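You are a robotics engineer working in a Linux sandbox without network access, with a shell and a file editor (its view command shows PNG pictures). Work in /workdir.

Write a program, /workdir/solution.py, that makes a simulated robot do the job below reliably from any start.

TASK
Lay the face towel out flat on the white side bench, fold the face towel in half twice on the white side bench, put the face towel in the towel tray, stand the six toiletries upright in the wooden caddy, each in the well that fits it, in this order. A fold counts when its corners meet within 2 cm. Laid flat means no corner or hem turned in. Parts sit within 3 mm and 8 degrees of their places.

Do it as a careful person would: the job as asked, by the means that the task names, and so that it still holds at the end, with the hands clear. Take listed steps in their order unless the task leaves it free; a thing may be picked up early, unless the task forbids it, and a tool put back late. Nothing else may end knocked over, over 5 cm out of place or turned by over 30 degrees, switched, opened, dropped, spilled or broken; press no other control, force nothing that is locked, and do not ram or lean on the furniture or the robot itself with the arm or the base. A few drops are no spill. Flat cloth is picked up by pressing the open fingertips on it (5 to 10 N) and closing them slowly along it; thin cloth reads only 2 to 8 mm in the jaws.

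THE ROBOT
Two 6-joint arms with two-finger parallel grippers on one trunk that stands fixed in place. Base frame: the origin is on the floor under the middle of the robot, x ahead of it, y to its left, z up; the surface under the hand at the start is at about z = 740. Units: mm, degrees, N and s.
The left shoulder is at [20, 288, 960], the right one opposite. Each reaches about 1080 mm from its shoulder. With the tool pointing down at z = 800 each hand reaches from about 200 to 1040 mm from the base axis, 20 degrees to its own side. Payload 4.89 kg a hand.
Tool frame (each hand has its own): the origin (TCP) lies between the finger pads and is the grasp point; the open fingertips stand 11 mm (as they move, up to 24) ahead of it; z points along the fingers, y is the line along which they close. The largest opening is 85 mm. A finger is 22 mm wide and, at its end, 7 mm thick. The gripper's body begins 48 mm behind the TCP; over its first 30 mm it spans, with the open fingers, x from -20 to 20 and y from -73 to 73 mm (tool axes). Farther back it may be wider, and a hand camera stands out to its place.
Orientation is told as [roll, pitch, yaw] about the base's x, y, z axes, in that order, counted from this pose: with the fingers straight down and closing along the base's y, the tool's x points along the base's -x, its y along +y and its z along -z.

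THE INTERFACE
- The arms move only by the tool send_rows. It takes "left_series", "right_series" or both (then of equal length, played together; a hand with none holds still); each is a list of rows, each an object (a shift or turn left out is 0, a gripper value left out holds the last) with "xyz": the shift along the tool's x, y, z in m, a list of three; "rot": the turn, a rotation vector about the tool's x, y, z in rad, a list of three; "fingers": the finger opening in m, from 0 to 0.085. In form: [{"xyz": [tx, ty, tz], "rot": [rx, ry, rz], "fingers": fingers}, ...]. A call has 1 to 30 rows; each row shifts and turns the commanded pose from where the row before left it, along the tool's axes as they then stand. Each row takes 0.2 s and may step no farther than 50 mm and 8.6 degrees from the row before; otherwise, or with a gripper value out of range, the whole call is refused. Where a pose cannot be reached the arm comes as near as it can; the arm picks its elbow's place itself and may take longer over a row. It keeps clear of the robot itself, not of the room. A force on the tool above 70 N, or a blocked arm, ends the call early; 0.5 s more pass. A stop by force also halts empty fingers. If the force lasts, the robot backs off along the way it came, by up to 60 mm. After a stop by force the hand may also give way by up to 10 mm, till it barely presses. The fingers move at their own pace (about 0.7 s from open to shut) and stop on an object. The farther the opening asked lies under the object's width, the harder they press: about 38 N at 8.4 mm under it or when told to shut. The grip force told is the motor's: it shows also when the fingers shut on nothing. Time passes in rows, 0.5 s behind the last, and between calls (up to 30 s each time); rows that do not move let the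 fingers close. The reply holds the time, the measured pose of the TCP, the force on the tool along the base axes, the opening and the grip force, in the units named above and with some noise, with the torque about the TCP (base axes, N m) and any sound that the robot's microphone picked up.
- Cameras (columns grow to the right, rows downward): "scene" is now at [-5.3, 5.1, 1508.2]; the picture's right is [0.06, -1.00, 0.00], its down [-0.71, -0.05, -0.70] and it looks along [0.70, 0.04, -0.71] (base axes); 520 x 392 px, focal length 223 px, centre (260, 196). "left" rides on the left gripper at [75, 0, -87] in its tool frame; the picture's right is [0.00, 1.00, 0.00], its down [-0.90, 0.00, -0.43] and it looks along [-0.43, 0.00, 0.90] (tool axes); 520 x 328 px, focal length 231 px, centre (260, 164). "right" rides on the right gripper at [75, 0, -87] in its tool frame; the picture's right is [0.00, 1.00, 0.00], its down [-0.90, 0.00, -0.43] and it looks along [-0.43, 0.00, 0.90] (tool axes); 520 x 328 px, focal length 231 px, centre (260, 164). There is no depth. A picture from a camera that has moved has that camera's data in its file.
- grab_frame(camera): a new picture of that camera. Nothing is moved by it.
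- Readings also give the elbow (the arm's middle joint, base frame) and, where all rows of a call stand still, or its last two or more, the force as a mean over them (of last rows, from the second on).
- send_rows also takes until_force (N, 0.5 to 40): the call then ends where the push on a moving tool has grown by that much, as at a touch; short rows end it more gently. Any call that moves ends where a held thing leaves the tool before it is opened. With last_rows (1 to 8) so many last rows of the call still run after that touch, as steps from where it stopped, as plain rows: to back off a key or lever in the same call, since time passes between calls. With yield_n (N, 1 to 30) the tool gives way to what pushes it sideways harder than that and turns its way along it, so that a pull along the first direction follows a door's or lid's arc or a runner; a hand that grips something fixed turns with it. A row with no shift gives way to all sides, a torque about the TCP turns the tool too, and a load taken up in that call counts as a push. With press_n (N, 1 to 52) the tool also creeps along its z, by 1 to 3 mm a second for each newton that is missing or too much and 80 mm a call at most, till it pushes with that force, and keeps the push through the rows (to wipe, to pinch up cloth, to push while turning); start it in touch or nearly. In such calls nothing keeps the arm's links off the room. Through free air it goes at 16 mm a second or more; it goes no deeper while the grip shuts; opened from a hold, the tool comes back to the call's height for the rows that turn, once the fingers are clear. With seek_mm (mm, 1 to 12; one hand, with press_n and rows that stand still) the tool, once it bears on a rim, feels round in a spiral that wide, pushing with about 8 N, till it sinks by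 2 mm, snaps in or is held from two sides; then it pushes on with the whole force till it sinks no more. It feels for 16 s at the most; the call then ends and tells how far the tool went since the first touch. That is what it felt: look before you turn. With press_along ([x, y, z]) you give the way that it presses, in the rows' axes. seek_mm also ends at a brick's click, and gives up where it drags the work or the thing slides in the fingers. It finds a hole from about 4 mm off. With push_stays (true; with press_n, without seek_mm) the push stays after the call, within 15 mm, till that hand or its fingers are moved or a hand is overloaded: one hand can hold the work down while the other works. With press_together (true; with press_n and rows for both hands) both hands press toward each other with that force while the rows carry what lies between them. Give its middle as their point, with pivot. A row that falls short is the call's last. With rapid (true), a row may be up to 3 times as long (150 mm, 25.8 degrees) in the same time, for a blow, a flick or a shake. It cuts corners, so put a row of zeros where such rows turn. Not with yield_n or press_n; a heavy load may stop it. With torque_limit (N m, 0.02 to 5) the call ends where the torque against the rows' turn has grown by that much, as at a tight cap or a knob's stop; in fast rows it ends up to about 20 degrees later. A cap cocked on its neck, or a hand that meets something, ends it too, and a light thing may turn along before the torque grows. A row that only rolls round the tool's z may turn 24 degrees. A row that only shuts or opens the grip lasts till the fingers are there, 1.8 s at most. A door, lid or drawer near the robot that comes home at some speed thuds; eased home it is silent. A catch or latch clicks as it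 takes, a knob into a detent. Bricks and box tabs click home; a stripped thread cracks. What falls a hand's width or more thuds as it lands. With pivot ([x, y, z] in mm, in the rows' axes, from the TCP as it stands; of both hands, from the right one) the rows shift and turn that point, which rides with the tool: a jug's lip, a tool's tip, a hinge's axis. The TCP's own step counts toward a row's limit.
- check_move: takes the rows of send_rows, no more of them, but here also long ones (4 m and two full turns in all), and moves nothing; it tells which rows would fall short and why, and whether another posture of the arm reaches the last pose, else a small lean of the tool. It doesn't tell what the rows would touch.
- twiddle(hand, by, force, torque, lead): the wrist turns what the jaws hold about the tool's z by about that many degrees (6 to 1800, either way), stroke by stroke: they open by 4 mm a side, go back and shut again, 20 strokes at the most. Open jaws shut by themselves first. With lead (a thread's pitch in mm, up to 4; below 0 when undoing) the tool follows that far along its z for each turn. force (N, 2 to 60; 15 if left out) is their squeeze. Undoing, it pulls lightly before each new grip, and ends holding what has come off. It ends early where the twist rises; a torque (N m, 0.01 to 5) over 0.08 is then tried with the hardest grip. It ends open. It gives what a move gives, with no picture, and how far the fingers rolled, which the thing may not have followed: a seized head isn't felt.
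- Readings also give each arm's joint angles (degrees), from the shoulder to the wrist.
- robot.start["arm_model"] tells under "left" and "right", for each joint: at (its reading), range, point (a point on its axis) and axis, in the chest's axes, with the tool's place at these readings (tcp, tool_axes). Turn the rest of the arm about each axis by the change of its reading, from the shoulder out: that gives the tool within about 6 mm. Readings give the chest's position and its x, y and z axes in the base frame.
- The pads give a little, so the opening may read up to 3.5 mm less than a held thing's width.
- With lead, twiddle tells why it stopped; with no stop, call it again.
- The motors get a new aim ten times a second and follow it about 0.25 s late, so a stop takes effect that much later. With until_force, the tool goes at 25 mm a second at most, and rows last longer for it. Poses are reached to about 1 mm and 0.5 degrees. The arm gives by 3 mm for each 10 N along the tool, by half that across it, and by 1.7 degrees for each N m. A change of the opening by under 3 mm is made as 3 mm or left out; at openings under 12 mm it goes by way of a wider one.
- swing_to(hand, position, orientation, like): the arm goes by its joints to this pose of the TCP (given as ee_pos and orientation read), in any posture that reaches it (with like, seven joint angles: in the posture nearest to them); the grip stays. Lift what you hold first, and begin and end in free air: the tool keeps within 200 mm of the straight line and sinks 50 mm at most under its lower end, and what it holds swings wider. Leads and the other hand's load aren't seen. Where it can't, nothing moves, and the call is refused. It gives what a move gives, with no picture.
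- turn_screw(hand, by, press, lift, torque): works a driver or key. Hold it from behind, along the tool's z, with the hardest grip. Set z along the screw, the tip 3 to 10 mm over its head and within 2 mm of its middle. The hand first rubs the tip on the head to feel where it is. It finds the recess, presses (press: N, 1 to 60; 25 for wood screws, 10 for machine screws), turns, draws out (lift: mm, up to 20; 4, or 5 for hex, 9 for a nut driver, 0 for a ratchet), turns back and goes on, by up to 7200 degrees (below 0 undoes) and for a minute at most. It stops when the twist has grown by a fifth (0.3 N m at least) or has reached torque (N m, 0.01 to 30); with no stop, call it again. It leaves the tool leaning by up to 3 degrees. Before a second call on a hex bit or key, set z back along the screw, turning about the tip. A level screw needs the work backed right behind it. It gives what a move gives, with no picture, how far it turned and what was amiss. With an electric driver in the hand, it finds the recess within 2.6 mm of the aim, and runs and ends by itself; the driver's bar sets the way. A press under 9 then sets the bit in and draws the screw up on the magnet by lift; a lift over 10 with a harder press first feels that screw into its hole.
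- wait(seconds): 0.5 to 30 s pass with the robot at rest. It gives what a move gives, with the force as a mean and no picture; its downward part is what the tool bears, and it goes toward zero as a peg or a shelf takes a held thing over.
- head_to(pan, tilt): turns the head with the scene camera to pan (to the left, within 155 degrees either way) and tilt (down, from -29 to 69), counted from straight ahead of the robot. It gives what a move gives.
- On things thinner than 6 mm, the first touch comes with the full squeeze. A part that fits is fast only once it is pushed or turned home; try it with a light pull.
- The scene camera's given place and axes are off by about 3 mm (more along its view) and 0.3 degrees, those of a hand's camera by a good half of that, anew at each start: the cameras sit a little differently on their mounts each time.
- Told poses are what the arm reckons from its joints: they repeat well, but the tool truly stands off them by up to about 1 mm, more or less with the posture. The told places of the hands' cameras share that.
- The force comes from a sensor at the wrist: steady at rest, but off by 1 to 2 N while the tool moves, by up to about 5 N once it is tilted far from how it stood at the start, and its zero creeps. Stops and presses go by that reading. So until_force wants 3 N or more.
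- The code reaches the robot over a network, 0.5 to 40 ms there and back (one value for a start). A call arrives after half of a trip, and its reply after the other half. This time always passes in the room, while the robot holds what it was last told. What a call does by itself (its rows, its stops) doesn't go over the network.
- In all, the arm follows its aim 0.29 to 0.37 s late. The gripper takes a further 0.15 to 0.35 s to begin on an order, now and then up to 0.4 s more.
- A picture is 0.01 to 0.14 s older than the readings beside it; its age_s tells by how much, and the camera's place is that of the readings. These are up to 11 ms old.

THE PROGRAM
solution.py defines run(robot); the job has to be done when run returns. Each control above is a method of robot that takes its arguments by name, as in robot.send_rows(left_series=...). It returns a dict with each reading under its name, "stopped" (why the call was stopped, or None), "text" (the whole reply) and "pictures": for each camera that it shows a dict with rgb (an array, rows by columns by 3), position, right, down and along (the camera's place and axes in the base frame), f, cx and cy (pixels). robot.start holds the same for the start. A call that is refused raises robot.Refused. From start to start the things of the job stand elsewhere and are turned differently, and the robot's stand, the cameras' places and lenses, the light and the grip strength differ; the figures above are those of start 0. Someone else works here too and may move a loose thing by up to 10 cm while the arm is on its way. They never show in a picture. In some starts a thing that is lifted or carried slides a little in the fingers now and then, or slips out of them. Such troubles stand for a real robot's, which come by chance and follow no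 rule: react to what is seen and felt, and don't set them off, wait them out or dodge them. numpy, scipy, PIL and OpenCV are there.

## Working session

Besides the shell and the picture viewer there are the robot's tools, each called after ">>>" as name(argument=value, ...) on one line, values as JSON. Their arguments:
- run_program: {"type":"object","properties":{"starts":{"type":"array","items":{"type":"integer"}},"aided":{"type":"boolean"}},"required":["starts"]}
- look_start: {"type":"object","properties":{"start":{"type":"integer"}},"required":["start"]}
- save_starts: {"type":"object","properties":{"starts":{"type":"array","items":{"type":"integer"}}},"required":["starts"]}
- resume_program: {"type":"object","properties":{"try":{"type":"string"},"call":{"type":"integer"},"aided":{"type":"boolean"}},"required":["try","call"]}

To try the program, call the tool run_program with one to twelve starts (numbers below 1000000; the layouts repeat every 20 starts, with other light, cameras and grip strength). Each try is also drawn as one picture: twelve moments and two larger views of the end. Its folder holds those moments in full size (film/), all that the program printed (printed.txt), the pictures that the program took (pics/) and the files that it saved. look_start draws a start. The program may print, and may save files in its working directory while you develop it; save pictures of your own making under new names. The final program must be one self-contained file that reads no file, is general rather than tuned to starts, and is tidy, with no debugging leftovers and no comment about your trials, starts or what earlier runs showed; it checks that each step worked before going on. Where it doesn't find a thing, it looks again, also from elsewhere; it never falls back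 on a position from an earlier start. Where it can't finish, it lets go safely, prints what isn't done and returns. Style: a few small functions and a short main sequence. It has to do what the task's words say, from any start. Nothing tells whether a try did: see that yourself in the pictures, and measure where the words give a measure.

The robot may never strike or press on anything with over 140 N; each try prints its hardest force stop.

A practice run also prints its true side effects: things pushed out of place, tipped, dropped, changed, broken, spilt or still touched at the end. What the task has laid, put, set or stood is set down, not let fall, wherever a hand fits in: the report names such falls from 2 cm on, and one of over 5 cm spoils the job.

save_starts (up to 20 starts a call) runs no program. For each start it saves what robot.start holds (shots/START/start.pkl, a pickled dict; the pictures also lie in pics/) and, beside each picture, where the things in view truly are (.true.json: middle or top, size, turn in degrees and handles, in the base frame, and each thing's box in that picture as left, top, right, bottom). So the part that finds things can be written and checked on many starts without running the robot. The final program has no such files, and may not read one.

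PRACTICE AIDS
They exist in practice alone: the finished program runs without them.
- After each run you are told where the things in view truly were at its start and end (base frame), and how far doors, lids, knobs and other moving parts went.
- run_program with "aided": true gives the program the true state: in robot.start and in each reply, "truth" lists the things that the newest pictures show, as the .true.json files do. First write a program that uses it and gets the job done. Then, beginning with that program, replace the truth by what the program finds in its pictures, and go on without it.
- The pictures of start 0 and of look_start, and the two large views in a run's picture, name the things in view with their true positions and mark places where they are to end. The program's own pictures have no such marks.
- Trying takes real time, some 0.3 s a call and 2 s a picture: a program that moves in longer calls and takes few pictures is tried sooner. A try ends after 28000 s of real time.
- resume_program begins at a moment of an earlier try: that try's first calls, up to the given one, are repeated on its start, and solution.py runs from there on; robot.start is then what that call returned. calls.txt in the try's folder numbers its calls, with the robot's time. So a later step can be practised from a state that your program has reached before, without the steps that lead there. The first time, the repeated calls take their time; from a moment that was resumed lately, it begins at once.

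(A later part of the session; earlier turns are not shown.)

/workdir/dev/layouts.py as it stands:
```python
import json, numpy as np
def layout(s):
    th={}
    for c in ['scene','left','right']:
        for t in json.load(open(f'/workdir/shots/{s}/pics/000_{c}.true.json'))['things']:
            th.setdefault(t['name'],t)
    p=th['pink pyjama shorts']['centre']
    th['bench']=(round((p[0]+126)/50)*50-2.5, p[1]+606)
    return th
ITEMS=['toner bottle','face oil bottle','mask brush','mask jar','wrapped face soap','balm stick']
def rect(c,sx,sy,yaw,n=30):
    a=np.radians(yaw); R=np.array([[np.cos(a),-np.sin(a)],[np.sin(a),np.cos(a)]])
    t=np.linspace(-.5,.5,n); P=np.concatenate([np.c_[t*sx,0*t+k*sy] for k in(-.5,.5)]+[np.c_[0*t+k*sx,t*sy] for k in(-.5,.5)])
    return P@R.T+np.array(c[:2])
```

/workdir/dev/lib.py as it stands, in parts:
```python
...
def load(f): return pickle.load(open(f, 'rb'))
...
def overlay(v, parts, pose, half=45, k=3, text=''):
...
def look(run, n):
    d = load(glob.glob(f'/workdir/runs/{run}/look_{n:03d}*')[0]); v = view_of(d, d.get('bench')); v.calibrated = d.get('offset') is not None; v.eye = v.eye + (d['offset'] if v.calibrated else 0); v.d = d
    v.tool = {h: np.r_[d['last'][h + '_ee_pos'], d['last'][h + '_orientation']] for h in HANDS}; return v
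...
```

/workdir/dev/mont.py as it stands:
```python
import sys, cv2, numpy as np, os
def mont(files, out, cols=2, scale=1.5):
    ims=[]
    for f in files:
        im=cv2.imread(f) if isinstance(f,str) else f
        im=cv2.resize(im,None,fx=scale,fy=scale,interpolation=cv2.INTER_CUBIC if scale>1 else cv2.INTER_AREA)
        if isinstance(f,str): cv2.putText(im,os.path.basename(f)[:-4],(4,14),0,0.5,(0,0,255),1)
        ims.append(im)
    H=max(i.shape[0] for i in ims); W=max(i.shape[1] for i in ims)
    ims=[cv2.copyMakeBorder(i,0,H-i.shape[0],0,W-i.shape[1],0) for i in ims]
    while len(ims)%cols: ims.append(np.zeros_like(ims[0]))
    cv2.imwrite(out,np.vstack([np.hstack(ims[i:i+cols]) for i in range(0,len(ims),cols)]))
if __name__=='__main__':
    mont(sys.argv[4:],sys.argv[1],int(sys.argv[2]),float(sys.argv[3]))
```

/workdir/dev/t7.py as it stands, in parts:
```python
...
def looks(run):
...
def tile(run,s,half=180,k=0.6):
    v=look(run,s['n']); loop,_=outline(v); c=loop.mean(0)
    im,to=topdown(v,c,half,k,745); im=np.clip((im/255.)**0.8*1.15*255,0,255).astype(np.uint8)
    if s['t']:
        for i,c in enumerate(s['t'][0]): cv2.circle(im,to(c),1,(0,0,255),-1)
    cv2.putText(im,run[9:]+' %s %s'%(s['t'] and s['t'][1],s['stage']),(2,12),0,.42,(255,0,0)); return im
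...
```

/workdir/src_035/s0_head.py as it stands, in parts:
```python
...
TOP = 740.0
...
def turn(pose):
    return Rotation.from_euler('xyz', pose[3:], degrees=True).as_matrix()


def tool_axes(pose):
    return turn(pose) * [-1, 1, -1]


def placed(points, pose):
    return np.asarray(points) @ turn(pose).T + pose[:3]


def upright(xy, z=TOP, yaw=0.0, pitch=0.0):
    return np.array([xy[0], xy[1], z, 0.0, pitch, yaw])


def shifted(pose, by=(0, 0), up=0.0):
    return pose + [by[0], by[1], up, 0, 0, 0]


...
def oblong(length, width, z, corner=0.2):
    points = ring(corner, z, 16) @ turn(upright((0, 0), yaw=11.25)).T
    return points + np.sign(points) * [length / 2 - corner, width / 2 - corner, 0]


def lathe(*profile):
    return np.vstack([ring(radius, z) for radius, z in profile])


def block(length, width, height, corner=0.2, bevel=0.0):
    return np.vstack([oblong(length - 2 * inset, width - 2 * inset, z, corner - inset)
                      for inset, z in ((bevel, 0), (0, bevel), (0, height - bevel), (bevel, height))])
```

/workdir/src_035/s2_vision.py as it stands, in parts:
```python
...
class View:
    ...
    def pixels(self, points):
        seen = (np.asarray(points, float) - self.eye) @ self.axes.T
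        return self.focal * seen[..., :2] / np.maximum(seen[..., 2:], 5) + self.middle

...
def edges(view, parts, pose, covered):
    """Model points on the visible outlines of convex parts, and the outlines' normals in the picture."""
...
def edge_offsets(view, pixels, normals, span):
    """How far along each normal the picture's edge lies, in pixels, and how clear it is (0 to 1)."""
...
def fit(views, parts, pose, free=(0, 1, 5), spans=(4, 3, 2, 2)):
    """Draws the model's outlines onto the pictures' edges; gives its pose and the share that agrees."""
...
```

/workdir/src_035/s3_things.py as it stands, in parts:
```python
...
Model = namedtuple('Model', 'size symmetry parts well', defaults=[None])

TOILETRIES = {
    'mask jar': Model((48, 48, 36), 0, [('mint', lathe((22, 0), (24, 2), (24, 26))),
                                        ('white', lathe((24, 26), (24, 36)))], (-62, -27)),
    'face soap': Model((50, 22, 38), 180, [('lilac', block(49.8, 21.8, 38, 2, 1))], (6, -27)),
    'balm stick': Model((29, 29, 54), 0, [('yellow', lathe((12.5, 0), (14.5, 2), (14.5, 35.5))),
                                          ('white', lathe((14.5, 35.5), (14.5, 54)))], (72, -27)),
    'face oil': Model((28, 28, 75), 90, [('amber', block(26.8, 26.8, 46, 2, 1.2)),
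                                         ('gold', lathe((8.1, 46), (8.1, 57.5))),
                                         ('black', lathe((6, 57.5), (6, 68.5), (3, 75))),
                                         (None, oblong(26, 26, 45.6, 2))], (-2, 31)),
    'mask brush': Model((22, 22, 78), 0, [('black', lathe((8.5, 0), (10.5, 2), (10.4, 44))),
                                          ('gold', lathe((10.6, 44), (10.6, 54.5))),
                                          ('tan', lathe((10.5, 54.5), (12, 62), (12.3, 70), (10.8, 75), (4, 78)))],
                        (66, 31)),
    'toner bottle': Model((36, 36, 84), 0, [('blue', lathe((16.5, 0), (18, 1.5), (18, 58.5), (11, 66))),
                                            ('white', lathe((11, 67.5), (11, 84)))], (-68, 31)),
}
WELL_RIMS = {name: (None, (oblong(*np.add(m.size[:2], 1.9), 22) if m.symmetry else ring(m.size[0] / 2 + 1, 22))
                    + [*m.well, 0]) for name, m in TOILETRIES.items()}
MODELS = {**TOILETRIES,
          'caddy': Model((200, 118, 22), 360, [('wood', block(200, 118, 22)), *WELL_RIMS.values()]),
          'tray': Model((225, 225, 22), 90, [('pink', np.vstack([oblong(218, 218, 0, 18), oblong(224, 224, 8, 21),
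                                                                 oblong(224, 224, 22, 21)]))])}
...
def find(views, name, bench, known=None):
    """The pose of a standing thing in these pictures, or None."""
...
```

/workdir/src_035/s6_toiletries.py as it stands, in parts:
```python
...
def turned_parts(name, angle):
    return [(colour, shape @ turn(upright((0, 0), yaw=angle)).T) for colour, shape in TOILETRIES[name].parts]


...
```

```bash
cd /workdir/dev; awk '/stowed/{f=1} f' ../runs/039_start10/log.txt | grep -v "look\|find" | head -48 | cut -c1-170; python3 - <<'EOF'
import sys; sys.argv=['x']
from t7 import *
S=looks('039_start10'); mont([tile('039_start10',s) for s in S[5:13]],'/workdir/v/m.png',8,1)
EOF
```

```text
275/583 stage stowed draw_into_tray True
275/583 shape [154,163,149,159] 3.8 1.0
279/587 move None r[500,-470,1050,0.00,0.00,0.00] r[0.40,0.50,-0.60]
279/587 travel 61.7 1
283/590 move None l[687,392,833,0.00,0.00,-99.0] l[-0.72,-1.1,-0.21]
284/592 edge 9 -2.0
285/595 move None l[685,392,791,0.00,0.00,-99.0] l[-0.34,0.26,-0.01]
291/622 pinched left 8.8 [702,390,782,0.30,-0.20,-99.2] [-1.8,1.2,5.4] None
299/658 move None l[702,177,779,0.00,0.00,-99.0] l[0.93,-1.1,1.3]
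304/672 move None l[681,180,900,0.10,-0.10,-99.2] l[-0.10,-0.10,-1.0]
307/676 move None l[770,333,1090,0.00,10.0,0.00] r[721,13.2,1090,0.00,2.0,0.00] l[-0.27,0.88,0.10] r[1.4,-1.4,1.7]
308/677 towel True ([[677,15,743],[738,39,750],[749,46,743],[716,28,755]],0.22,792)
311/681 move None l[741,105,1090,0.00,10.0,0.00] r[741,-215,1090,0.00,10.0,0.00] l[-0.04,0.12,-0.50] r[0.26,0.42,-0.70]
312/682 towel True ([[677,15,743],[738,39,750],[749,46,743],[716,28,755]],0.22,792)
312/683 shape [132,139,154,200] 21.0 0.00
312/683 stage None 0
312/683 shape [132,139,154,200] 21.0 0.00
314/686 move None l[774,339,990,0.00,10.0,0.00] l[-0.47,0.76,0.60]
315/688 tray [730,339,740,0.00,0.00,0.19] [963,339,740,0.00,0.00,-0.13]
315/688 travel 86.8 1
318/691 move None l[619,339,801,0.00,0.00,-89.8] l[-0.93,-1.2,0.27]
320/693 move None l[619,339,776,0.00,0.00,-89.8] l[-0.23,0.61,0.07]
326/702 move None l[853,339,776,0.00,0.00,-90.1] l[0.36,0.98,0.47]
328/704 move None l[853,340,858,0.00,0.10,-89.9] l[-0.10,0.80,-1.0]
332/707 move None l[937,339,990,0.00,-6.0,0.00] l[-1.0,-0.28,0.30]
333/709 tray [964,340,740,0.00,0.00,0.01] [963,339,740,0.00,0.00,-0.13]
333/709 place 27.3 68.0
335/711 move None l[744,112,1090,0.00,10.0,0.00] r[744,-208,1090,0.00,10.0,0.00] l[0.17,-0.91,0.40] r[-0.43,-0.31,0.00]
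336/713 towel True ([[677,15,743],[738,39,750],[749,46,743],[716,28,755]],0.22,792)
336/714 shape [132,138,154,201] 21.1 0.00
336/714 stage None 0
336/714 shape [132,138,154,201] 21.1 0.00
336/714 place 27.8 68.0
337/715 move None l[743,112,1090,0.00,10.0,0.00] r[743,-208,1090,0.00,10.0,0.00] l[0.89,0.57,-0.60] r[-0.21,-0.23,0.20]
338/717 towel True ([[677,15,743],[738,39,750],[749,46,743],[716,28,755]],0.22,792)
338/718 shape [131,138,155,201] 21.3 0.00
338/718 stage None 0
338/718 shape [131,138,155,201] 21.3 0.00
338/718 place 27.8 68.0
339/719 move None l[743,112,1090,0.00,10.0,0.00] r[743,-208,1090,0.00,10.0,0.00] l[-0.14,-0.31,0.50] r[-0.04,-0.11,0.20]
340/720 towel True ([[677,15,743],[738,39,750],[749,46,743],[716,28,755]],0.22,792)
340/721 shape [133,139,154,200] 21.1 0.00
340/721 stage None 0
340/721 shape [133,139,154,200] 21.1 0.00
340/721 place 27.2 70.0
342/723 move None l[743,111,1090,0.00,10.0,0.00] r[743,-209,1090,0.00,10.0,0.00] l[0.03,-0.09,0.50] r[0.13,0.11,-1.0]
343/724 towel True ([[677,15,743],[738,39,750],[749,46,743],[716,28,755]],0.22,792)
343/725 shape [132,138,155,201] 21.2 0.00
```

View /workdir/v/m.png

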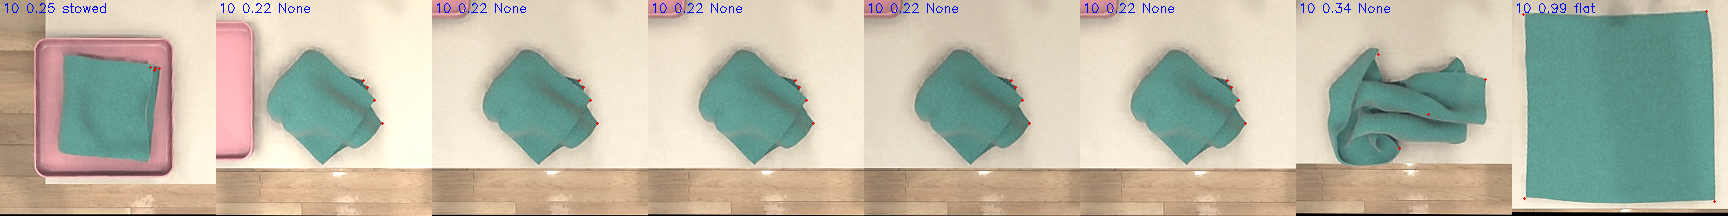

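```bash
cd /workdir/runs; ls -d 013*; for r in 013_start48 013_start50 013_start42; do echo == $r; grep -E "plan|gripped|held|hover|inserted|calibrate|limit" $r/log.txt | cut -c1-150 | sed -E 's/^[0-9]+\/[0-9]+ //' | head -36; done
```

```text
013_start41
013_start42
013_start44
013_start45
013_start48
013_start49
013_start50
013_start57
== 013_start48
calibrate [-2.1,0.14,-2.5,902,-190] [0.02,-0.03,0.35,-0.06,0.02,0.13,0.04,0.01,-0.49]
plan mask jar 9.0 48 [657,-132,780,0.00,0.00,0.00]
gripped mask jar 47.2
held mask jar [0.07,0.89,41.0] 0.81 free [0.09,0.91,40.6] -0.34 0.82
hover [0.45,1.1,41.0] 0.79 free [1.2,1.2,39.8] 0.59 0.94 room 9.0
inserted mask jar True [-0.33,-0.17,0.20] [0.40,-0.20,0.40]
plan balm stick 6.7 29 [584,-198,785,0.00,-16.0,-30.0]
gripped balm stick 28.8
held balm stick [8.5,0.71,44.2] 0.90 free [8.8,0.69,43.9] 0.30 0.92
hover [9.4,0.98,43.9] 0.56 free [10.8,1.2,41.5] 1.3 0.97 room 9.0
inserted balm stick True [0.02,0.20,0.29] [0.10,-0.10,2.1]
plan face oil 8.7 28 [749,-141,783,0.00,0.00,-23.5]
gripped face oil 28.0
held face oil [-0.40,0.70,42.9] 0.85 free [-0.61,0.68,43.2] -0.02 0.86
hover [-0.51,0.99,42.9] 0.65 free [-0.83,0.96,42.3] -0.95 0.65 room 8.7
inserted face oil True [0.18,0.13,0.50] [-0.50,-0.20,0.20]
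plan mask brush 8.0 22 [590,-254,785,0.00,-8.0,0.00]
gripped mask brush 22.0
held mask brush [3.2,1.2,44.5] 0.91 free [1.9,1.0,47.2] 0.79 0.96
hover [3.3,1.4,44.5] 0.93 free [2.0,1.3,47.4] 1.0 0.91 room 9.0
inserted mask brush True [0.36,-0.28,-0.09] [-0.10,-0.40,2.7]
plan toner bottle 7.8 36 [652,-235,792,0.00,-8.0,0.00]
gripped toner bottle 36.0
held toner bottle [6.3,1.4,52.5] 0.81 free [7.3,1.2,49.4] -1.3 0.90
hover [7.1,1.2,52.4] 0.63 free [8.4,1.2,48.3] -1.1 1.0 room 8.8
inserted toner bottle True [0.47,0.60,-0.20] [0.60,-0.50,0.30]
plan face soap 1.8 50 [729,-235,780,0.00,0.00,3.3]
gripped face soap 50.0
held face soap [0.09,0.98,39.9] 0.96 free [0.81,1.1,38.2] -1.5 1.0
hover [0.89,0.45,39.9] 0.78 free [1.9,0.31,37.5] -2.0 1.0 room 2.8
inserted face soap False [-1.2,-0.71,13.5] [0.30,-0.30,1.3]
== 013_start50
calibrate [-0.13,0.47,-1.1,967,-467] [-0.08,0.04,0.04,0.14,0.02,-0.02,-0.06,-0.06,-0.02]
plan mask jar 7.0 48 [991,-251,783,0.00,-16.0,0.00]
gripped mask jar 47.7
held mask jar [8.2,-0.33,42.0] 0.92 free [8.6,-0.29,41.3] 0.11 0.95
hover [8.3,0.02,41.9] 0.95 free [8.9,0.02,41.2] 0.54 0.99 room 9.0
inserted mask jar True [0.03,-0.11,0.20] [0.10,0.20,1.6]
plan face soap 7.7 22 [647,-479,785,0.00,-8.0,25.4]
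gripped face soap 22.1
held face soap [3.8,0.46,44.5] 0.98 free [3.9,0.50,43.5] -1.1 1.0
hover [4.0,0.17,44.5] 0.74 free [6.7,0.11,41.1] 6.1 1.0 room 9.0
inserted face soap True [-0.07,-0.01,-0.10] [-0.10,0.10,3.1]
plan balm stick 6.0 29 [713,-256,785,0.00,-24.0,0.00]
gripped balm stick 29.2
held balm stick [13.1,-0.22,43.4] 0.83 free [13.8,-0.23,41.9] -0.25 0.85
hover [13.4,-0.50,43.3] 0.62 free [14.7,-0.21,41.4] 0.60 0.86 room 9.0
inserted balm stick True [-0.08,0.43,-0.10] [-0.40,-1.1,2.0]
plan face oil 7.5 28 [783,-499,784,0.00,-8.0,-50.6]
gripped face oil 27.9
held face oil [2.6,-0.47,44.4] 0.60 free [0.53,-0.10,51.0] 4.3 0.78
hover [2.5,0.15,44.4] 0.71 free [0.28,-0.58,51.1] 3.8 0.72 room 9.0
inserted face oil False [0.01,-1.6,12.8] [0.00,0.50,-0.10]
plan mask brush 7.0 22 [786,-250,785,0.00,-16.0,0.00]
gripped mask brush 22.1
held mask brush [8.4,0.26,45.0] 0.96 free [8.5,0.27,45.0] 0.12 0.98
hover [8.5,0.33,45.0] 0.74 free [9.1,0.21,43.8] -0.45 0.74 room 8.9
inserted mask brush True [-0.69,-0.14,0.00] [0.10,0.20,-0.10]
plan toner bottle 8.6 36 [733,-399,791,0.00,0.00,0.00]
gripped toner bottle 35.9
held toner bottle [-0.66,0.00,50.9] 0.95 free [0.33,-0.01,48.8] -0.54 0.99
hover [-0.50,-0.48,50.9] 0.77 free [0.61,-0.48,48.8] 0.19 1.0 room 8.6
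inserted toner bottle True [0.64,0.06,-0.20] [-0.50,0.30,2.6]
== 013_start42
calibrate [1.6,-0.76,-2.1,821,-114] [-0.09,0.07,-0.21,0.18,-0.00,0.02,-0.09,-0.07,0.19]
plan mask jar 9.0 48 [659,-193,780,0.00,0.00,0.00]
gripped mask jar 48.1
held mask jar [0.53,-0.26,41.1] 0.76 free [0.83,-0.34,40.1] -0.47 0.93
hover [0.20,-0.46,41.1] 0.37 free [2.1,-0.52,38.0] 0.85 0.99 room 9.0
inserted mask jar True [0.04,0.61,0.10] [0.00,0.40,0.80]
plan face soap 8.8 22 [884,-232,783,0.00,0.00,17.6]
gripped face soap 22.0
held face soap [-0.62,-0.47,43.6] 0.86 free [-0.88,-0.50,42.3] -4.1 1.0
hover [-0.25,-0.77,43.6] 0.55 free [1.3,-0.70,38.2] -2.7 1.0 room 9.0
inserted face soap True [-0.16,-0.11,-0.10] [0.10,0.00,1.4]
plan balm stick 9.0 29 [537,-174,783,0.00,0.00,0.00]
gripped balm stick 29.2
held balm stick [-0.07,-0.66,42.6] 0.98 free [-0.70,-0.64,43.6] -0.14 0.98
hover [0.94,-0.36,42.6] 0.55 free [0.75,-0.16,45.0] 2.1 0.85 room 9.0
inserted balm stick True [0.25,0.16,0.10] [-0.10,-0.20,1.1]
plan face oil 7.9 28 [556,-308,783,0.00,0.00,-108]
gripped face oil 28.1
held face oil [-0.58,0.86,42.3] 0.53 free [-4.7,1.2,52.0] 4.3 0.69
hover [-1.0,-0.08,42.3] 0.20 free [-2.8,0.03,47.5] 1.5 0.39 room 9.0
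move stopped in row 3 (right hand): the force on the tool passed its limit at 77 N (the readings are from after the stop); the commanded pose 
move stopped in row 5 (right hand): the force on the tool passed its limit at 78 N (the readings are from after the stop); the commanded pose 
move stopped in row 5 (right hand): the force on the tool passed its limit at 76 N (the readings are from after the stop); the commanded pose 
move stopped in row 5 (right hand): the force on the tool passed its limit at 74 N (the readings are from after the stop); the commanded pose 
move stopped in row 5 (right hand): the force on the tool passed its limit at 75 N (the readings are from after the stop); the commanded pose 
inserted face oil False [5.3,-0.58,40.0] [-2.2,0.00,1.0]
plan toner bottle 8.6 36 [637,-86.3,791,0.00,0.00,0.00]
gripped toner bottle 36.0
held toner bottle [0.62,-0.42,51.6] 0.92 free [1.7,-0.53,49.3] -0.67 0.93
hover [0.49,0.09,51.6] 0.04 free [3.8,-0.16,45.6] -0.92 1.0 room 8.4
inserted toner bottle False [-0.90,-0.88,12.9] [0.30,0.20,1.5]
```

```bash
cd /workdir/dev; grep -E "look|calibrate|held|hover|gripped" ../runs/013_start48/log.txt | head -22 | cut -c1-80; python3 - <<'EOF'
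from lib import *
d=load(glob.glob('/workdir/runs/013_start48/look_010*')[0]); print(d.keys()); t=d['truth']; t=t.get('things',t) if isinstance(t,dict) else t; print([ {k:v for k,v in x.items() if k!='box'} for x in t][:4])
EOF
ls ../runs | grep -E "^01[0-3]"
```

```text
0/0 look 0 scene
2/3 look 1 left
2/4 look 2 right
3/6 look 3 left
3/6 look 4 right
10/15 look 5 right
13/19 look 6 right
17/24 look 7 right
17/24 calibrate [-2.1,0.14,-2.5,902,-190] [0.02,-0.03,0.35,-0.06,0.02,0.13,0.04,
21/29 look 8 right
25/35 gripped mask jar 47.2
26/37 look 9 right
26/37 held mask jar [0.07,0.89,41.0] 0.81 free [0.09,0.91,40.6] -0.34 0.82
31/45 look 10 right
31/46 hover [0.45,1.1,41.0] 0.79 free [1.2,1.2,39.8] 0.59 0.94 room 9.0
42/61 look 11 right
45/65 gripped balm stick 28.8
46/67 look 12 right
46/67 held balm stick [8.5,0.71,44.2] 0.90 free [8.8,0.69,43.9] 0.30 0.92
51/77 look 13 right
51/77 hover [9.4,0.98,43.9] 0.56 free [10.8,1.2,41.5] 1.3 0.97 room 9.0
60/90 look 14 right
dict_keys(['pic', 'offset', 'bench', 'things', 'truth', 'last'])
010_start3
011_start0
011_start10
011_start3
011_start8
012_start20
012_start23
012_start28
012_start30
013_start41
013_start42
013_start44
013_start45
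013_start48
013_start49
013_start50
013_start57Traceback (most recent call last):
  File "<stdin>", line 2, in <module>
TypeError: 'NoneType' object is not iterable
```

```bash
cd /workdir/dev; cat > q1.py <<'EOF'
from lib import *
def events(run):
    n=None; looks=[]; ev=[]; cal=None
    for l in open(f'/workdir/runs/{run}/log.txt'):
        w=l.split()
        if w[1]=='look': looks.append(int(w[2]))
        if w[1]=='calibrate' and cal is None: cal=looks[-3:]
        if w[1]=='gripped': width=float(w[-1])
        if w[1]=='held': name=w[2]+' '+w[3]; ev.append([name,width,looks[-1],None,np.array(eval(w[4]))])
        if w[1]=='hover': ev[-1][3]=looks[-1]
    return cal,ev
def recal(run,cal):
    S=[];P=[]
    for n in cal:
        v=look(run,n); v.eye=np.array(v.d['pic']['position'],float); v.calibrated=False
        f=find([v],'caddy',v.d['bench'],v.d['things']['caddy'])
        S.append(np.c_[-tool_axes(v.tool['right']),np.eye(3)[:,:2]]); P.append(fit([v],MODELS['caddy'].parts,f,(0,1,2,5))[0][:3]-[0,0,TOP])
    S=np.vstack(S);P=np.concatenate(P); a=np.linalg.lstsq(S,P,rcond=None)[0]
    return a,abs(S@a-P).max()
def cv(run,n,off):
    v=look(run,n); v.eye=np.array(v.d['pic']['position'],float)+tool_axes(v.tool['right'])@off; v.calibrated=True; return v
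if __name__=='__main__':
    D=[]
    for run in sorted(r.split('/')[-1] for r in glob.glob('/workdir/runs/01[23]_*')):
        cal,ev=events(run)
        if not cal: continue
        a,res=recal(run,cal); print(run,a,round(res,2),len(ev))
        D+=[(run,a[:3],*e) for e in ev]
    pickle.dump(D,open('/workdir/v/held.pkl','wb'))
EOF
python3 q1.py; cat > q2.py <<'EOF'
from q1 import *
D=load('/workdir/v/held.pkl'); ims=[]
for name in TOILETRIES:
    k=0
    for run,off,nm,width,n1,n2,held in D:
        if nm!=name or k>=2 or run<'013_start44': continue
        v=cv(run,n1,off); t=v.tool['right']; parts=turned_parts(name,90*(abs(width-TOILETRIES[name].size[1])>5))
        p,ag=fit([v],parts,upright(t[:3]+tool_axes(t)@held,TOP,t[5]),(0,1)); ims.append(overlay(v,parts,p,75,2,'%.2f'%ag)); k+=1
mont(ims,'/workdir/v/m.png',6,1)
EOF
python3 q2.py
```

```text
Traceback (most recent call last):
  File "/workdir/dev/q1.py", line 25, in <module>
    cal,ev=events(run)
           ~~~~~~^^^^^
  File "/workdir/dev/q1.py", line 9, in events
    if w[1]=='held': name=w[2]+' '+w[3]; ev.append([name,width,looks[-1],None,np.array(eval(w[4]))])
                                                                                       ~~~~^^^^^^
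  File "<string>", line 1, in <module>
NameError: name 'free' is not defined
Traceback (most recent call last):
  File "/workdir/dev/q2.py", line 2, in <module>
    D=load('/workdir/v/held.pkl'); ims=[]
  File "/workdir/dev/lib.py", line 7, in load
    def load(f): return pickle.load(open(f, 'rb'))
                                    ~~~~^^^^^^^^^
FileNotFoundError: [Errno 2] No such file or directory: '/workdir/v/held.pkl'
```

View /workdir/v/m.png

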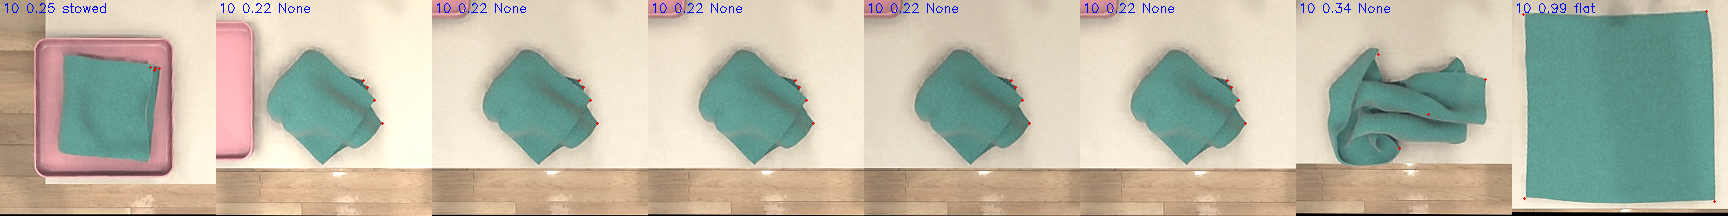

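```bash
cd /workdir/dev; sed -i 's/01\[23\]_\*/013_*/' q1.py; python3 q1.py; python3 q2.py
```

```text
013_start41 [   1.6    0.3   -3.7  826.9 -278.1] 0.15 6
013_start42 [   1.4   -0.7   -0.7  820.6 -114.1] 0.23 5
013_start44 [  -1.6   -1.3   -2.5  852.1 -217.8] 0.19 6
013_start45 [  -1.    -0.5   -1.6  861.  -176.9] 0.17 6
013_start48 [  -2.1    0.2   -1.5  901.3 -190.3] 0.37 6
013_start49 [  -1.3    1.7    0.4  896.  -308.1] 0.14 6
013_start50 [  -0.2    0.5   -0.8  966.7 -467.1] 0.23 6
013_start57 [   0.5    2.6   -1.4  903.8 -136.8] 0.14 6
```

View /workdir/v/m.png

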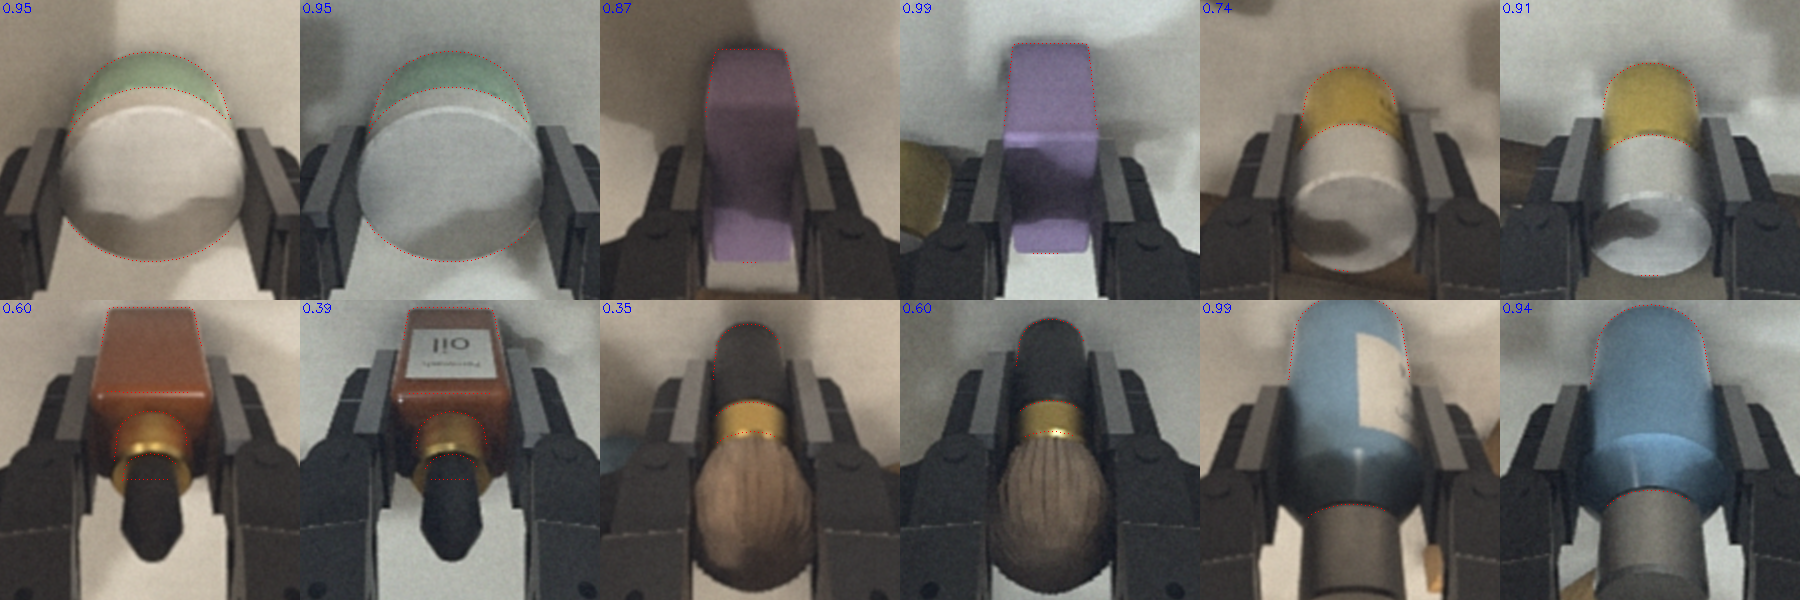

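```bash
cd /workdir/dev; cat > q3.py <<'EOF'
from q1 import *
D=load('/workdir/v/held.pkl')
SH={
'mask jar':([22,2,24,26,36],lambda p:[('mint',lathe((p[0],0),(p[2],p[1]),(p[2],p[3]))),('white',lathe((p[2],p[3]),(p[2],p[4])))]),
'face soap':([49.8,21.8,38,2,1],lambda p:[('lilac',block(*p))]),
'balm stick':([12.5,2,14.5,35.5,54],lambda p:[('yellow',lathe((p[0],0),(p[2],p[1]),(p[2],p[3]))),('white',lathe((p[2],p[3]),(p[2],p[4])))]),
'face oil':([27.6,45,2,1.2,8.1,55,6,68.5,3,75],lambda p:[('amber',block(p[0],p[0],p[1],p[2],p[3])),('gold',lathe((p[4],p[1]),(p[4],p[5]))),('black',lathe((p[6],p[5]),(p[6],p[7]),(p[8],p[9]))),(None,oblong(p[0]-.8,p[0]-.8,p[1]-.4,p[2]))]),
'mask brush':([9,2,10.8,44,10.8,54.5,10.5,12,12.3,10.8],lambda p:[('black',lathe((p[0],0),(p[2],p[1]),(p[2],p[3]))),('gold',lathe((p[4],p[3]),(p[4],p[5]))),('tan',lathe((p[6],p[5]),(p[7],62),(p[8],70),(p[9],75),(4,78)))]),
'toner bottle':([16.5,1.5,18,58.5,11,66,11,67.5,84],lambda p:[('blue',lathe((p[0],0),(p[2],p[1]),(p[2],p[3]),(p[4],p[5]))),('white',lathe((p[6],p[7]),(p[6],p[8])))])}
def turned(parts,a): return [(c,s@turn(upright((0,0),yaw=a)).T) for c,s in parts]
def quality(v,parts,pose):
    P,N=edges(v,parts,pose,v.hidden)
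    if len(P)<10: return 0
    m,c=edge_offsets(v,v.pixels(placed(P,pose)),N,2); return np.mean((c>0.1)/(1+(m/0.5)**2))
for name in sys.argv[1:]:
    name=[n for n in TOILETRIES if name in n][0]
    p,make=SH[name]; p=np.array(p,float); G=[]
    for run,off,nm,width,n1,n2,held in D:
        if nm!=name: continue
        a=90*(abs(width-TOILETRIES[name].size[1])>5); v=cv(run,n1,off); t=v.tool['right']; v0=cv(run,n1-1,off)
        pose=upright(t[:3]+tool_axes(t)@held,TOP,t[5]); G+= [[v,a,pose],[v0,a,pose.copy()]]
    def score(p,refit=False):
        s=[]
        for g in G:
            parts=turned(make(p),g[1]); q=fit([g[0]],parts,g[2],(0,1),(3,2) if refit else (2,))[0]
            if refit: g[2]=q
            s.append(quality(g[0],parts,q))
        return np.mean(s)
    best=score(p,True); print(name,'start %.3f'%best)
    for step in (0.8,0.4,0.2):
        for k in range(len(p)):
            for sg in (1,-1):
                moved=False
                for _ in range(4):
                    q=p.copy(); q[k]+=sg*step
                    if q[k]<0.2: break
                    s=score(q)
                    if s>best+0.001: p,best,moved=q,s,True
                    else: break
                if moved: break
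        best=score(p,True)
    print('  ',p,'%.3f'%best,'grip-vs-above dx',np.array([((a[2]-b[2])[:3]@turn(a[2]))[0] for a,b in zip(G[::2],G[1::2])]).round(1))
EOF
time (python3 q3.py jar soap oil > /tmp/a & python3 q3.py balm brush toner > /tmp/b; wait); cat /tmp/a /tmp/b
```

```text
mask jar start 0.701
   [22.2  2.4 24.  26.8 36. ] 0.731 grip-vs-above dx [ 0.3 -0.4  0.1 -0.2 -0.   0.  -0.2 -0.2]
face soap start 0.812
   [49.8 21.8 38.   1.6  1. ] 0.815 grip-vs-above dx [ 0.3  0.3 -0.  -0.3  0.2  0.2  0.2  0.2]
face oil start 0.519
   [27.4 47.   3.6  0.8  8.9 55.6  6.  69.3  3.  75. ] 0.605 grip-vs-above dx [1.9 0.7 0.7 0.6 1.3 1.2 1.2 1.7]
balm stick start 0.634
   [14.3  3.  14.5 35.3 53.8] 0.735 grip-vs-above dx [0.1 0.5 0.3 0.  0.2 0.5 0.2 0.5]
mask brush start 0.600
   [10.6  2.  10.4 44.  10.8 54.3  9.7 12.  12.5 10.4] 0.719 grip-vs-above dx [-0.2  0.1  0.2  0.5  0.5  0.9 -0. ]
toner bottle start 0.724
   [17.3  0.9 18.  58.5 10.2 66.  11.  67.5 83.2] 0.777 grip-vs-above dx [ 0.7 -0.   0.4 -0.2  0.   0.1  0.5 -0.1]
real	0m9.131s
user	0m16.600s
sys	0m0.503s
```

```bash
cd /workdir/dev; cat > q2.py <<'EOF'
import sys; sys.argv=sys.argv[:1]
from q3 import *
ims=[]; name='face oil'; parts=SH[name][1]([27.4,47,3.6,.8,8.9,55.6,6,69.3,3,75]); k=0
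for run,off,nm,width,n1,n2,held in D:
    if nm!=name or k>=3: continue
    v=cv(run,n1,off); t=v.tool['right']; k+=1
    for w,h,z in((v,72,3),(cv(run,n1-1,off),36,6)):
        p,ag=fit([w],parts,upright(t[:3]+tool_axes(t)@held,TOP,t[5]),(0,1)); ims.append(overlay(w,parts,p,h,z,'%.2f'%ag))
mont(ims[::2]+ims[1::2],'/workdir/v/m.png',3,1)
EOF
python3 q2.py
```

```text
(no output)
```

View /workdir/v/m.png

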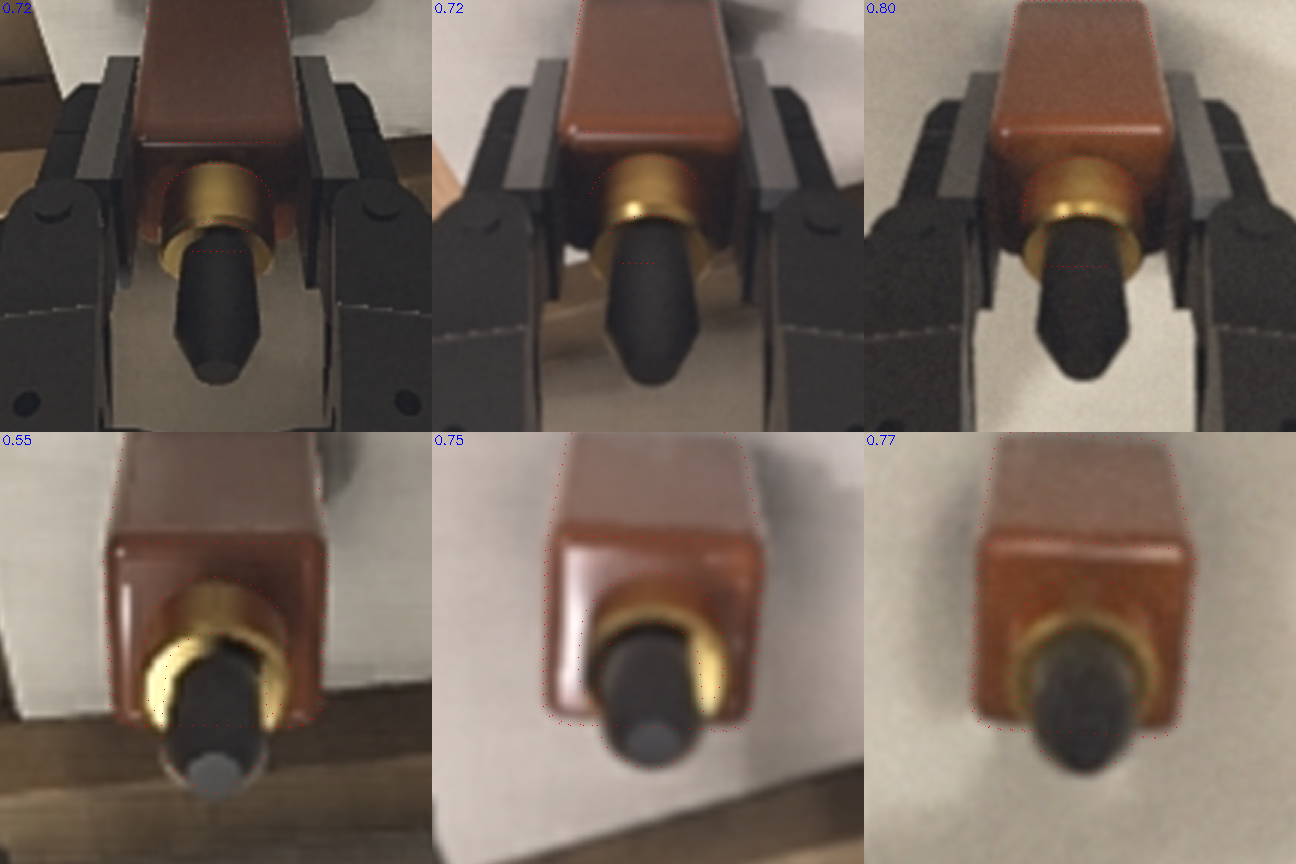

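```bash
cd /workdir/dev; python3 - <<'EOF'
s=open('q3.py').read()
s=s.replace(",(None,oblong(p[0]-.8,p[0]-.8,p[1]-.4,p[2]))","").replace("[27.6,45,2,1.2,8.1,55,6,68.5,3,75]","[27.6,45.5,2.5,0.8,8.6,55.6,5.6,69.3,3,75]")
open('q3.py','w').write(s)
EOF
python3 q3.py oil
```

```text
face oil start 0.565
   [27.6 46.7  3.7  1.2  8.6 54.8  5.6 70.9  3.  75. ] 0.638 grip-vs-above dx [1.1 0.6 0.5 0.6 1.2 1.3 1.2 1.6]
```

```bash
cd /workdir/dev; python3 - <<'EOF'
s=open('q3.py').read()
s=s.replace("        s=[]\n","        s=[]; Q=[]\n").replace("            s.append(quality(g[0],parts,q))\n        return np.mean(s)","            s.append(quality(g[0],parts,q)); Q.append(q)\n        return np.mean(s)-0.1*abs(np.mean([((a-b)[:3]@turn(a))[0] for a,b in zip(Q[::2],Q[1::2])]))")
s=s.replace("[27.6,45.5,2.5,0.8,8.6,55.6,5.6,69.3,3,75]","[27.8,45.5,3,0.4,8.6,55,5.6,70.3,3,75]").replace("[12.5,2,14.5,35.5,54]","[14.3,1,14.5,35.3,54]").replace("[9,2,10.8,44,10.8,54.5,10.5,12,12.3,10.8]","[10.4,1,10.6,44,10.8,54.3,9.7,12,12.5,10.4]").replace("[16.5,1.5,18,58.5,11,66,11,67.5,84]","[17.5,1,18,58.5,10.5,66,11,67.5,83.5]")
open('q3.py','w').write(s)
EOF
(python3 q3.py jar soap oil > /tmp/a & python3 q3.py balm brush toner > /tmp/b; wait); cat /tmp/a /tmp/b
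```

```text
mask jar start 0.700
   [22.8  1.6 24.  26.  35.6] 0.734 grip-vs-above dx [ 0.4 -0.3  0.1 -0.1  0.   0.2 -0.  -0.1]
face soap start 0.800
   [49.8 21.8 38.   1.6  1. ] 0.801 grip-vs-above dx [ 0.3  0.3 -0.  -0.3  0.2  0.2  0.2  0.2]
face oil start 0.472
   [27.  47.1  2.6  2.   8.6 56.   5.6 70.5  2.6 75. ] 0.595 grip-vs-above dx [ 0.8 -0.1 -0.1 -0.1  0.8  0.8  0.6  0.9]
balm stick start 0.686
   [14.3  3.6 14.5 35.3 53.2] 0.718 grip-vs-above dx [ 0.1  0.4  0.1 -0.1  0.1  0.3  0.1  0.4]
mask brush start 0.678
   [ 9.6  0.8 10.6 44.4 10.8 54.5  9.5 12.4 12.5 10.4] 0.719 grip-vs-above dx [-0.4 -0.1 -0.   0.2  0.1  0.5 -0.2]
toner bottle start 0.739
   [16.7  1.  18.  58.1 11.3 66.  11.  67.7 82.9] 0.767 grip-vs-above dx [ 0.4 -0.2  0.3 -0.3 -0.2 -0.   0.4 -0.2]
```

```bash
cd /workdir/dev; python3 - <<'EOF'
import re
p='/workdir/src/s3_things.py'; s=open(p).read()
a=s.index("TOILETRIES = {"); b=s.index("WELL_RIMS =")
s=s[:a]+'''TOILETRIES = {
    'mask jar': Model((48, 48, 36), 0, [('mint', lathe((22.6, 0), (24, 1.8), (24, 26.3))),
                                        ('white', lathe((24, 26.3), (24, 35.8)))], (-62, -27)),
    'face soap': Model((50, 22, 38), 180, [('lilac', block(49.8, 21.8, 38, 1.6, 1.2))], (6, -27)),
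    'balm stick': Model((29, 29, 54), 0, [('yellow', lathe((13.9, 0), (14.5, 2), (14.5, 35.3))),
                                          ('white', lathe((14.5, 35.3), (14.5, 53.5)))], (72, -27)),
    'face oil': Model((28, 28, 75), 90, [('amber', block(27.2, 27.2, 47, 3, 2.4)),
                                         ('gold', lathe((8.6, 47), (8.6, 56))),
                                         ('black', lathe((5.6, 56), (5.6, 70.5), (2.6, 75)))], (-2, 31)),
    'mask brush': Model((22, 22, 78), 0, [('black', lathe((9.6, 0), (10.6, 0.8), (10.6, 44.4))),
                                          ('gold', lathe((10.8, 44.4), (10.8, 54.5))),
                                          ('tan', lathe((9.5, 54.5), (12.4, 62), (12.5, 70), (10.4, 75), (4, 78)))],
                        (66, 31)),
    'toner bottle': Model((36, 36, 84), 0, [('blue', lathe((16.7, 0), (18, 1), (18, 58.1), (11.3, 66))),
                                            ('white', lathe((11, 67.7), (11, 83)))], (-68, 31)),
}
'''+s[b:]
open(p,'w').write(s)
EOF
cat > q4.py <<'EOF'
from q1 import *
D=load('/workdir/v/held.pkl')
for name in TOILETRIES:
    print(name); R=[]
    for run,off,nm,width,n1,n2,held in D:
        if nm!=name: continue
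        parts=turned_parts(name,90*(abs(width-TOILETRIES[name].size[1])>5))
        v=cv(run,n1,off); t=v.tool['right']; p,a0=fit([v],parts,upright(t[:3]+tool_axes(t)@held,TOP,t[5]),(0,1)); held=(p[:3]-t[:3])@tool_axes(t)
        w=cv(run,n2,off); t=w.tool['right']; q=t[:3]+tool_axes(t)@held; g=upright(q,q[2],t[5])
        z,a1=fit([w],parts,g,(2,)); xy,a2=fit([w],parts,g,(0,1)); fr,a3=fit([w],parts,g,(0,1,2))
        best=max((fit([w],parts,shifted(g,up=-d),(2,)) for d in range(0,40,5)),key=lambda r:r[1])
        print('  %s p%3.0f a0 %.2f z %.1f %.2f | xy %s %.2f | xyz %s %.2f | wide %.1f %.2f'%(run[-2:],t[4],a0,z[2]-g[2],a1,((xy-g)[:3]@turn(g))[:2],a2,(fr-g)[:3]@turn(g),a3,best[0][2]-g[2],best[1]))
EOF
python3 q4.py
```

```text
mask jar
  41 p  0 a0 0.85 z 0.3 0.87 | xy [ 0.2 -0.4] 0.95 | xyz [ 0.1 -0.4  0.1] 0.95 | wide 0.3 0.87
  42 p  0 a0 0.91 z 0.8 0.99 | xy [ 0.5 -0.1] 0.99 | xyz [ 0.3 -0.   0.4] 0.99 | wide 0.8 0.99
  44 p  0 a0 0.97 z -0.4 0.90 | xy [-0.2  0. ] 0.90 | xyz [-0.3  0.   0.1] 0.90 | wide -0.4 0.90
  45 p -0 a0 0.97 z -0.2 0.87 | xy [-0.1  0.2] 0.93 | xyz [-0.1  0.2 -0.1] 0.93 | wide -0.2 0.87
  48 p  0 a0 0.85 z -0.4 0.93 | xy [-0.2  0.1] 0.96 | xyz [-0.1  0.1 -0.2] 0.95 | wide -0.4 0.93
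  49 p-16 a0 0.86 z 0.6 0.95 | xy [0.5 0.2] 0.91 | xyz [0.3 0.2 0.3] 0.96 | wide 0.6 0.95
  50 p-16 a0 0.89 z 0.1 0.84 | xy [0.  0.3] 0.92 | xyz [-0.5  0.3  0.6] 0.99 | wide 0.1 0.85
  57 p-16 a0 0.86 z -0.0 0.85 | xy [-0.1 -0.3] 0.95 | xyz [-0.1 -0.3  0.1] 0.95 | wide -0.0 0.86
face soap
  41 p -0 a0 0.98 z -1.3 0.60 | xy [-0.5 -0.4] 0.98 | xyz [-0.8 -0.4  0.6] 0.98 | wide -1.2 0.62
  42 p -0 a0 0.96 z 1.0 0.75 | xy [ 0.5 -0.3] 1.00 | xyz [ 0.6 -0.3 -0.3] 1.00 | wide 1.0 0.75
  44 p  0 a0 0.91 z -0.5 0.80 | xy [-0.3  0.2] 0.93 | xyz [-0.4  0.2  0.2] 0.93 | wide -0.5 0.80
  45 p-16 a0 1.00 z 0.1 0.91 | xy [0.1 0.1] 0.96 | xyz [ 0.3  0.1 -0.2] 0.99 | wide 0.1 0.91
  48 p -0 a0 0.97 z -0.4 0.81 | xy [-0.3 -0.9] 1.00 | xyz [-0.1 -0.9 -0.2] 1.00 | wide -0.4 0.81
  49 p-16 a0 0.98 z 1.2 0.70 | xy [ 1.  -0.3] 1.00 | xyz [ 0.8 -0.3  0.3] 0.98 | wide 1.2 0.70
  50 p -8 a0 1.00 z 0.1 0.91 | xy [ 0.  -0.2] 1.00 | xyz [-0.2 -0.3  0.3] 0.98 | wide 0.1 0.91
  57 p  0 a0 0.96 z 0.8 0.50 | xy [ 0.4 -0.7] 0.90 | xyz [ 0.7 -0.7 -0.7] 0.98 | wide -19.9 0.54
balm stick
  41 p 16 a0 0.82 z 0.3 0.81 | xy [0.  0.1] 0.79 | xyz [-0.4  0.1  1.4] 0.95 | wide 0.4 0.84
  42 p -0 a0 0.93 z -0.4 0.84 | xy [-0.3  0.2] 0.89 | xyz [-0.4  0.3  0.2] 0.82 | wide -0.4 0.89
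  44 p -0 a0 0.75 z 0.1 0.75 | xy [ 0.  -0.5] 0.90 | xyz [-0.3 -0.5  0.4] 0.88 | wide 0.1 0.75
  45 p -8 a0 0.89 z 0.3 0.68 | xy [0.2 0.7] 0.80 | xyz [ 0.6  0.5 -0.3] 0.79 | wide 0.3 0.72
  48 p-16 a0 0.82 z 0.6 0.64 | xy [0.6 0.4] 0.82 | xyz [ 0.8  0.4 -0.2] 0.88 | wide 0.6 0.65
  49 p  0 a0 0.86 z 0.2 0.92 | xy [0.1 0.1] 0.87 | xyz [-0.6  0.   1.3] 0.90 | wide 0.2 0.92
  50 p-24 a0 0.88 z 0.1 0.58 | xy [0.6 0.5] 0.64 | xyz [ 2.9  0.4 -1.9] 0.85 | wide 0.1 0.58
  57 p  0 a0 0.90 z -1.3 0.54 | xy [-0.8  0.5] 0.86 | xyz [-1.2  0.5  0.6] 0.91 | wide -1.3 0.58
face oil
  41 p -8 a0 0.75 z 0.2 0.72 | xy [ 0.1 -0.2] 0.71 | xyz [-1.1 -0.2  1. ] 0.68 | wide 0.2 0.72
  42 p -1 a0 0.65 z 1.4 0.32 | xy [ 1.2 -0.5] 0.30 | xyz [ 2.7 -0.6 -1.9] 0.33 | wide -16.5 0.51
  44 p -0 a0 0.74 z 0.8 0.53 | xy [ 0.4 -0.2] 0.52 | xyz [-0.2 -0.2  1.1] 0.53 | wide 0.8 0.53
  45 p -0 a0 0.69 z 0.0 0.64 | xy [0.1 0.4] 0.63 | xyz [ 0.6  0.3 -0.8] 0.67 | wide 0.0 0.64
  48 p -0 a0 0.81 z 0.8 0.57 | xy [0.6 0.6] 0.56 | xyz [ 1.3  0.7 -1.3] 0.73 | wide 0.8 0.57
  49 p -0 a0 0.87 z -1.6 0.50 | xy [-1.   0.9] 0.57 | xyz [ 0.1  1.1 -1.6] 0.68 | wide -1.5 0.51
  50 p -8 a0 0.67 z 0.5 0.52 | xy [0.4 0.7] 0.71 | xyz [-0.5  0.6  1. ] 0.83 | wide 0.5 0.52
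  57 p  0 a0 0.71 z 0.6 0.57 | xy [ 0.5 -0.5] 0.79 | xyz [ 0.9 -0.5 -0.6] 0.78 | wide 0.6 0.57
mask brush
  41 p  0 a0 0.96 z -0.3 0.75 | xy [-0.3 -0.1] 0.77 | xyz [-0.2 -0.1 -0.2] 0.81 | wide -0.3 0.75
  44 p  0 a0 0.84 z -0.8 0.80 | xy [-0.6 -0.2] 0.84 | xyz [-0.7 -0.3  0.2] 0.84 | wide -0.8 0.81
  45 p -0 a0 0.93 z -0.0 0.83 | xy [-0.   0.3] 0.83 | xyz [-0.   0.3 -0. ] 0.84 | wide 0.0 0.89
  48 p -8 a0 0.93 z -0.2 0.84 | xy [-0.2  0.1] 0.88 | xyz [-0.1  0.1 -0.1] 0.83 | wide -0.2 0.84
  49 p -8 a0 0.69 z -0.0 0.84 | xy [-0.  -0.1] 0.86 | xyz [ 0.1 -0.1 -0.1] 0.75 | wide -0.0 0.84
  50 p-16 a0 0.89 z -0.7 0.35 | xy [-0.6  0.5] 0.47 | xyz [ 3.2  1.1 -3.3] 0.49 | wide -14.3 0.38
  57 p  8 a0 0.85 z -0.0 0.70 | xy [-0.1 -0.2] 0.68 | xyz [-0.7 -0.2  1.3] 0.69 | wide -0.0 0.73
toner bottle
  41 p-24 a0 0.87 z -0.5 0.66 | xy [0.  0.3] 0.77 | xyz [ 0.8  0.3 -0.9] 0.98 | wide -0.5 0.67
  42 p -0 a0 0.96 z 0.9 0.66 | xy [0.7 0.5] 1.00 | xyz [0.3 0.5 0.5] 1.00 | wide 0.9 0.66
  44 p-16 a0 1.00 z -2.5 0.76 | xy [-1.6 -0.4] 0.77 | xyz [-0.3 -0.4 -2.3] 0.97 | wide -2.5 0.78
  45 p -8 a0 0.89 z -0.8 0.85 | xy [-0.3  0.3] 0.75 | xyz [ 0.8  0.3 -1.5] 1.00 | wide -0.8 0.85
  48 p -8 a0 0.92 z 0.2 0.98 | xy [ 0.2 -0.1] 0.98 | xyz [ 0.3 -0.1 -0.2] 0.98 | wide 0.2 0.98
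  49 p  0 a0 0.93 z 1.0 0.73 | xy [0.9 0.3] 1.00 | xyz [ 0.9  0.3 -0.1] 1.00 | wide 1.0 0.73
  50 p  0 a0 0.97 z 0.8 0.77 | xy [ 0.5 -0.4] 0.95 | xyz [-0.4 -0.5  1.3] 0.99 | wide 0.8 0.77
  57 p-16 a0 0.87 z -0.2 0.70 | xy [0.3 0. ] 0.79 | xyz [ 1.1  0.  -0.9] 0.93 | wide -0.2 0.70
```

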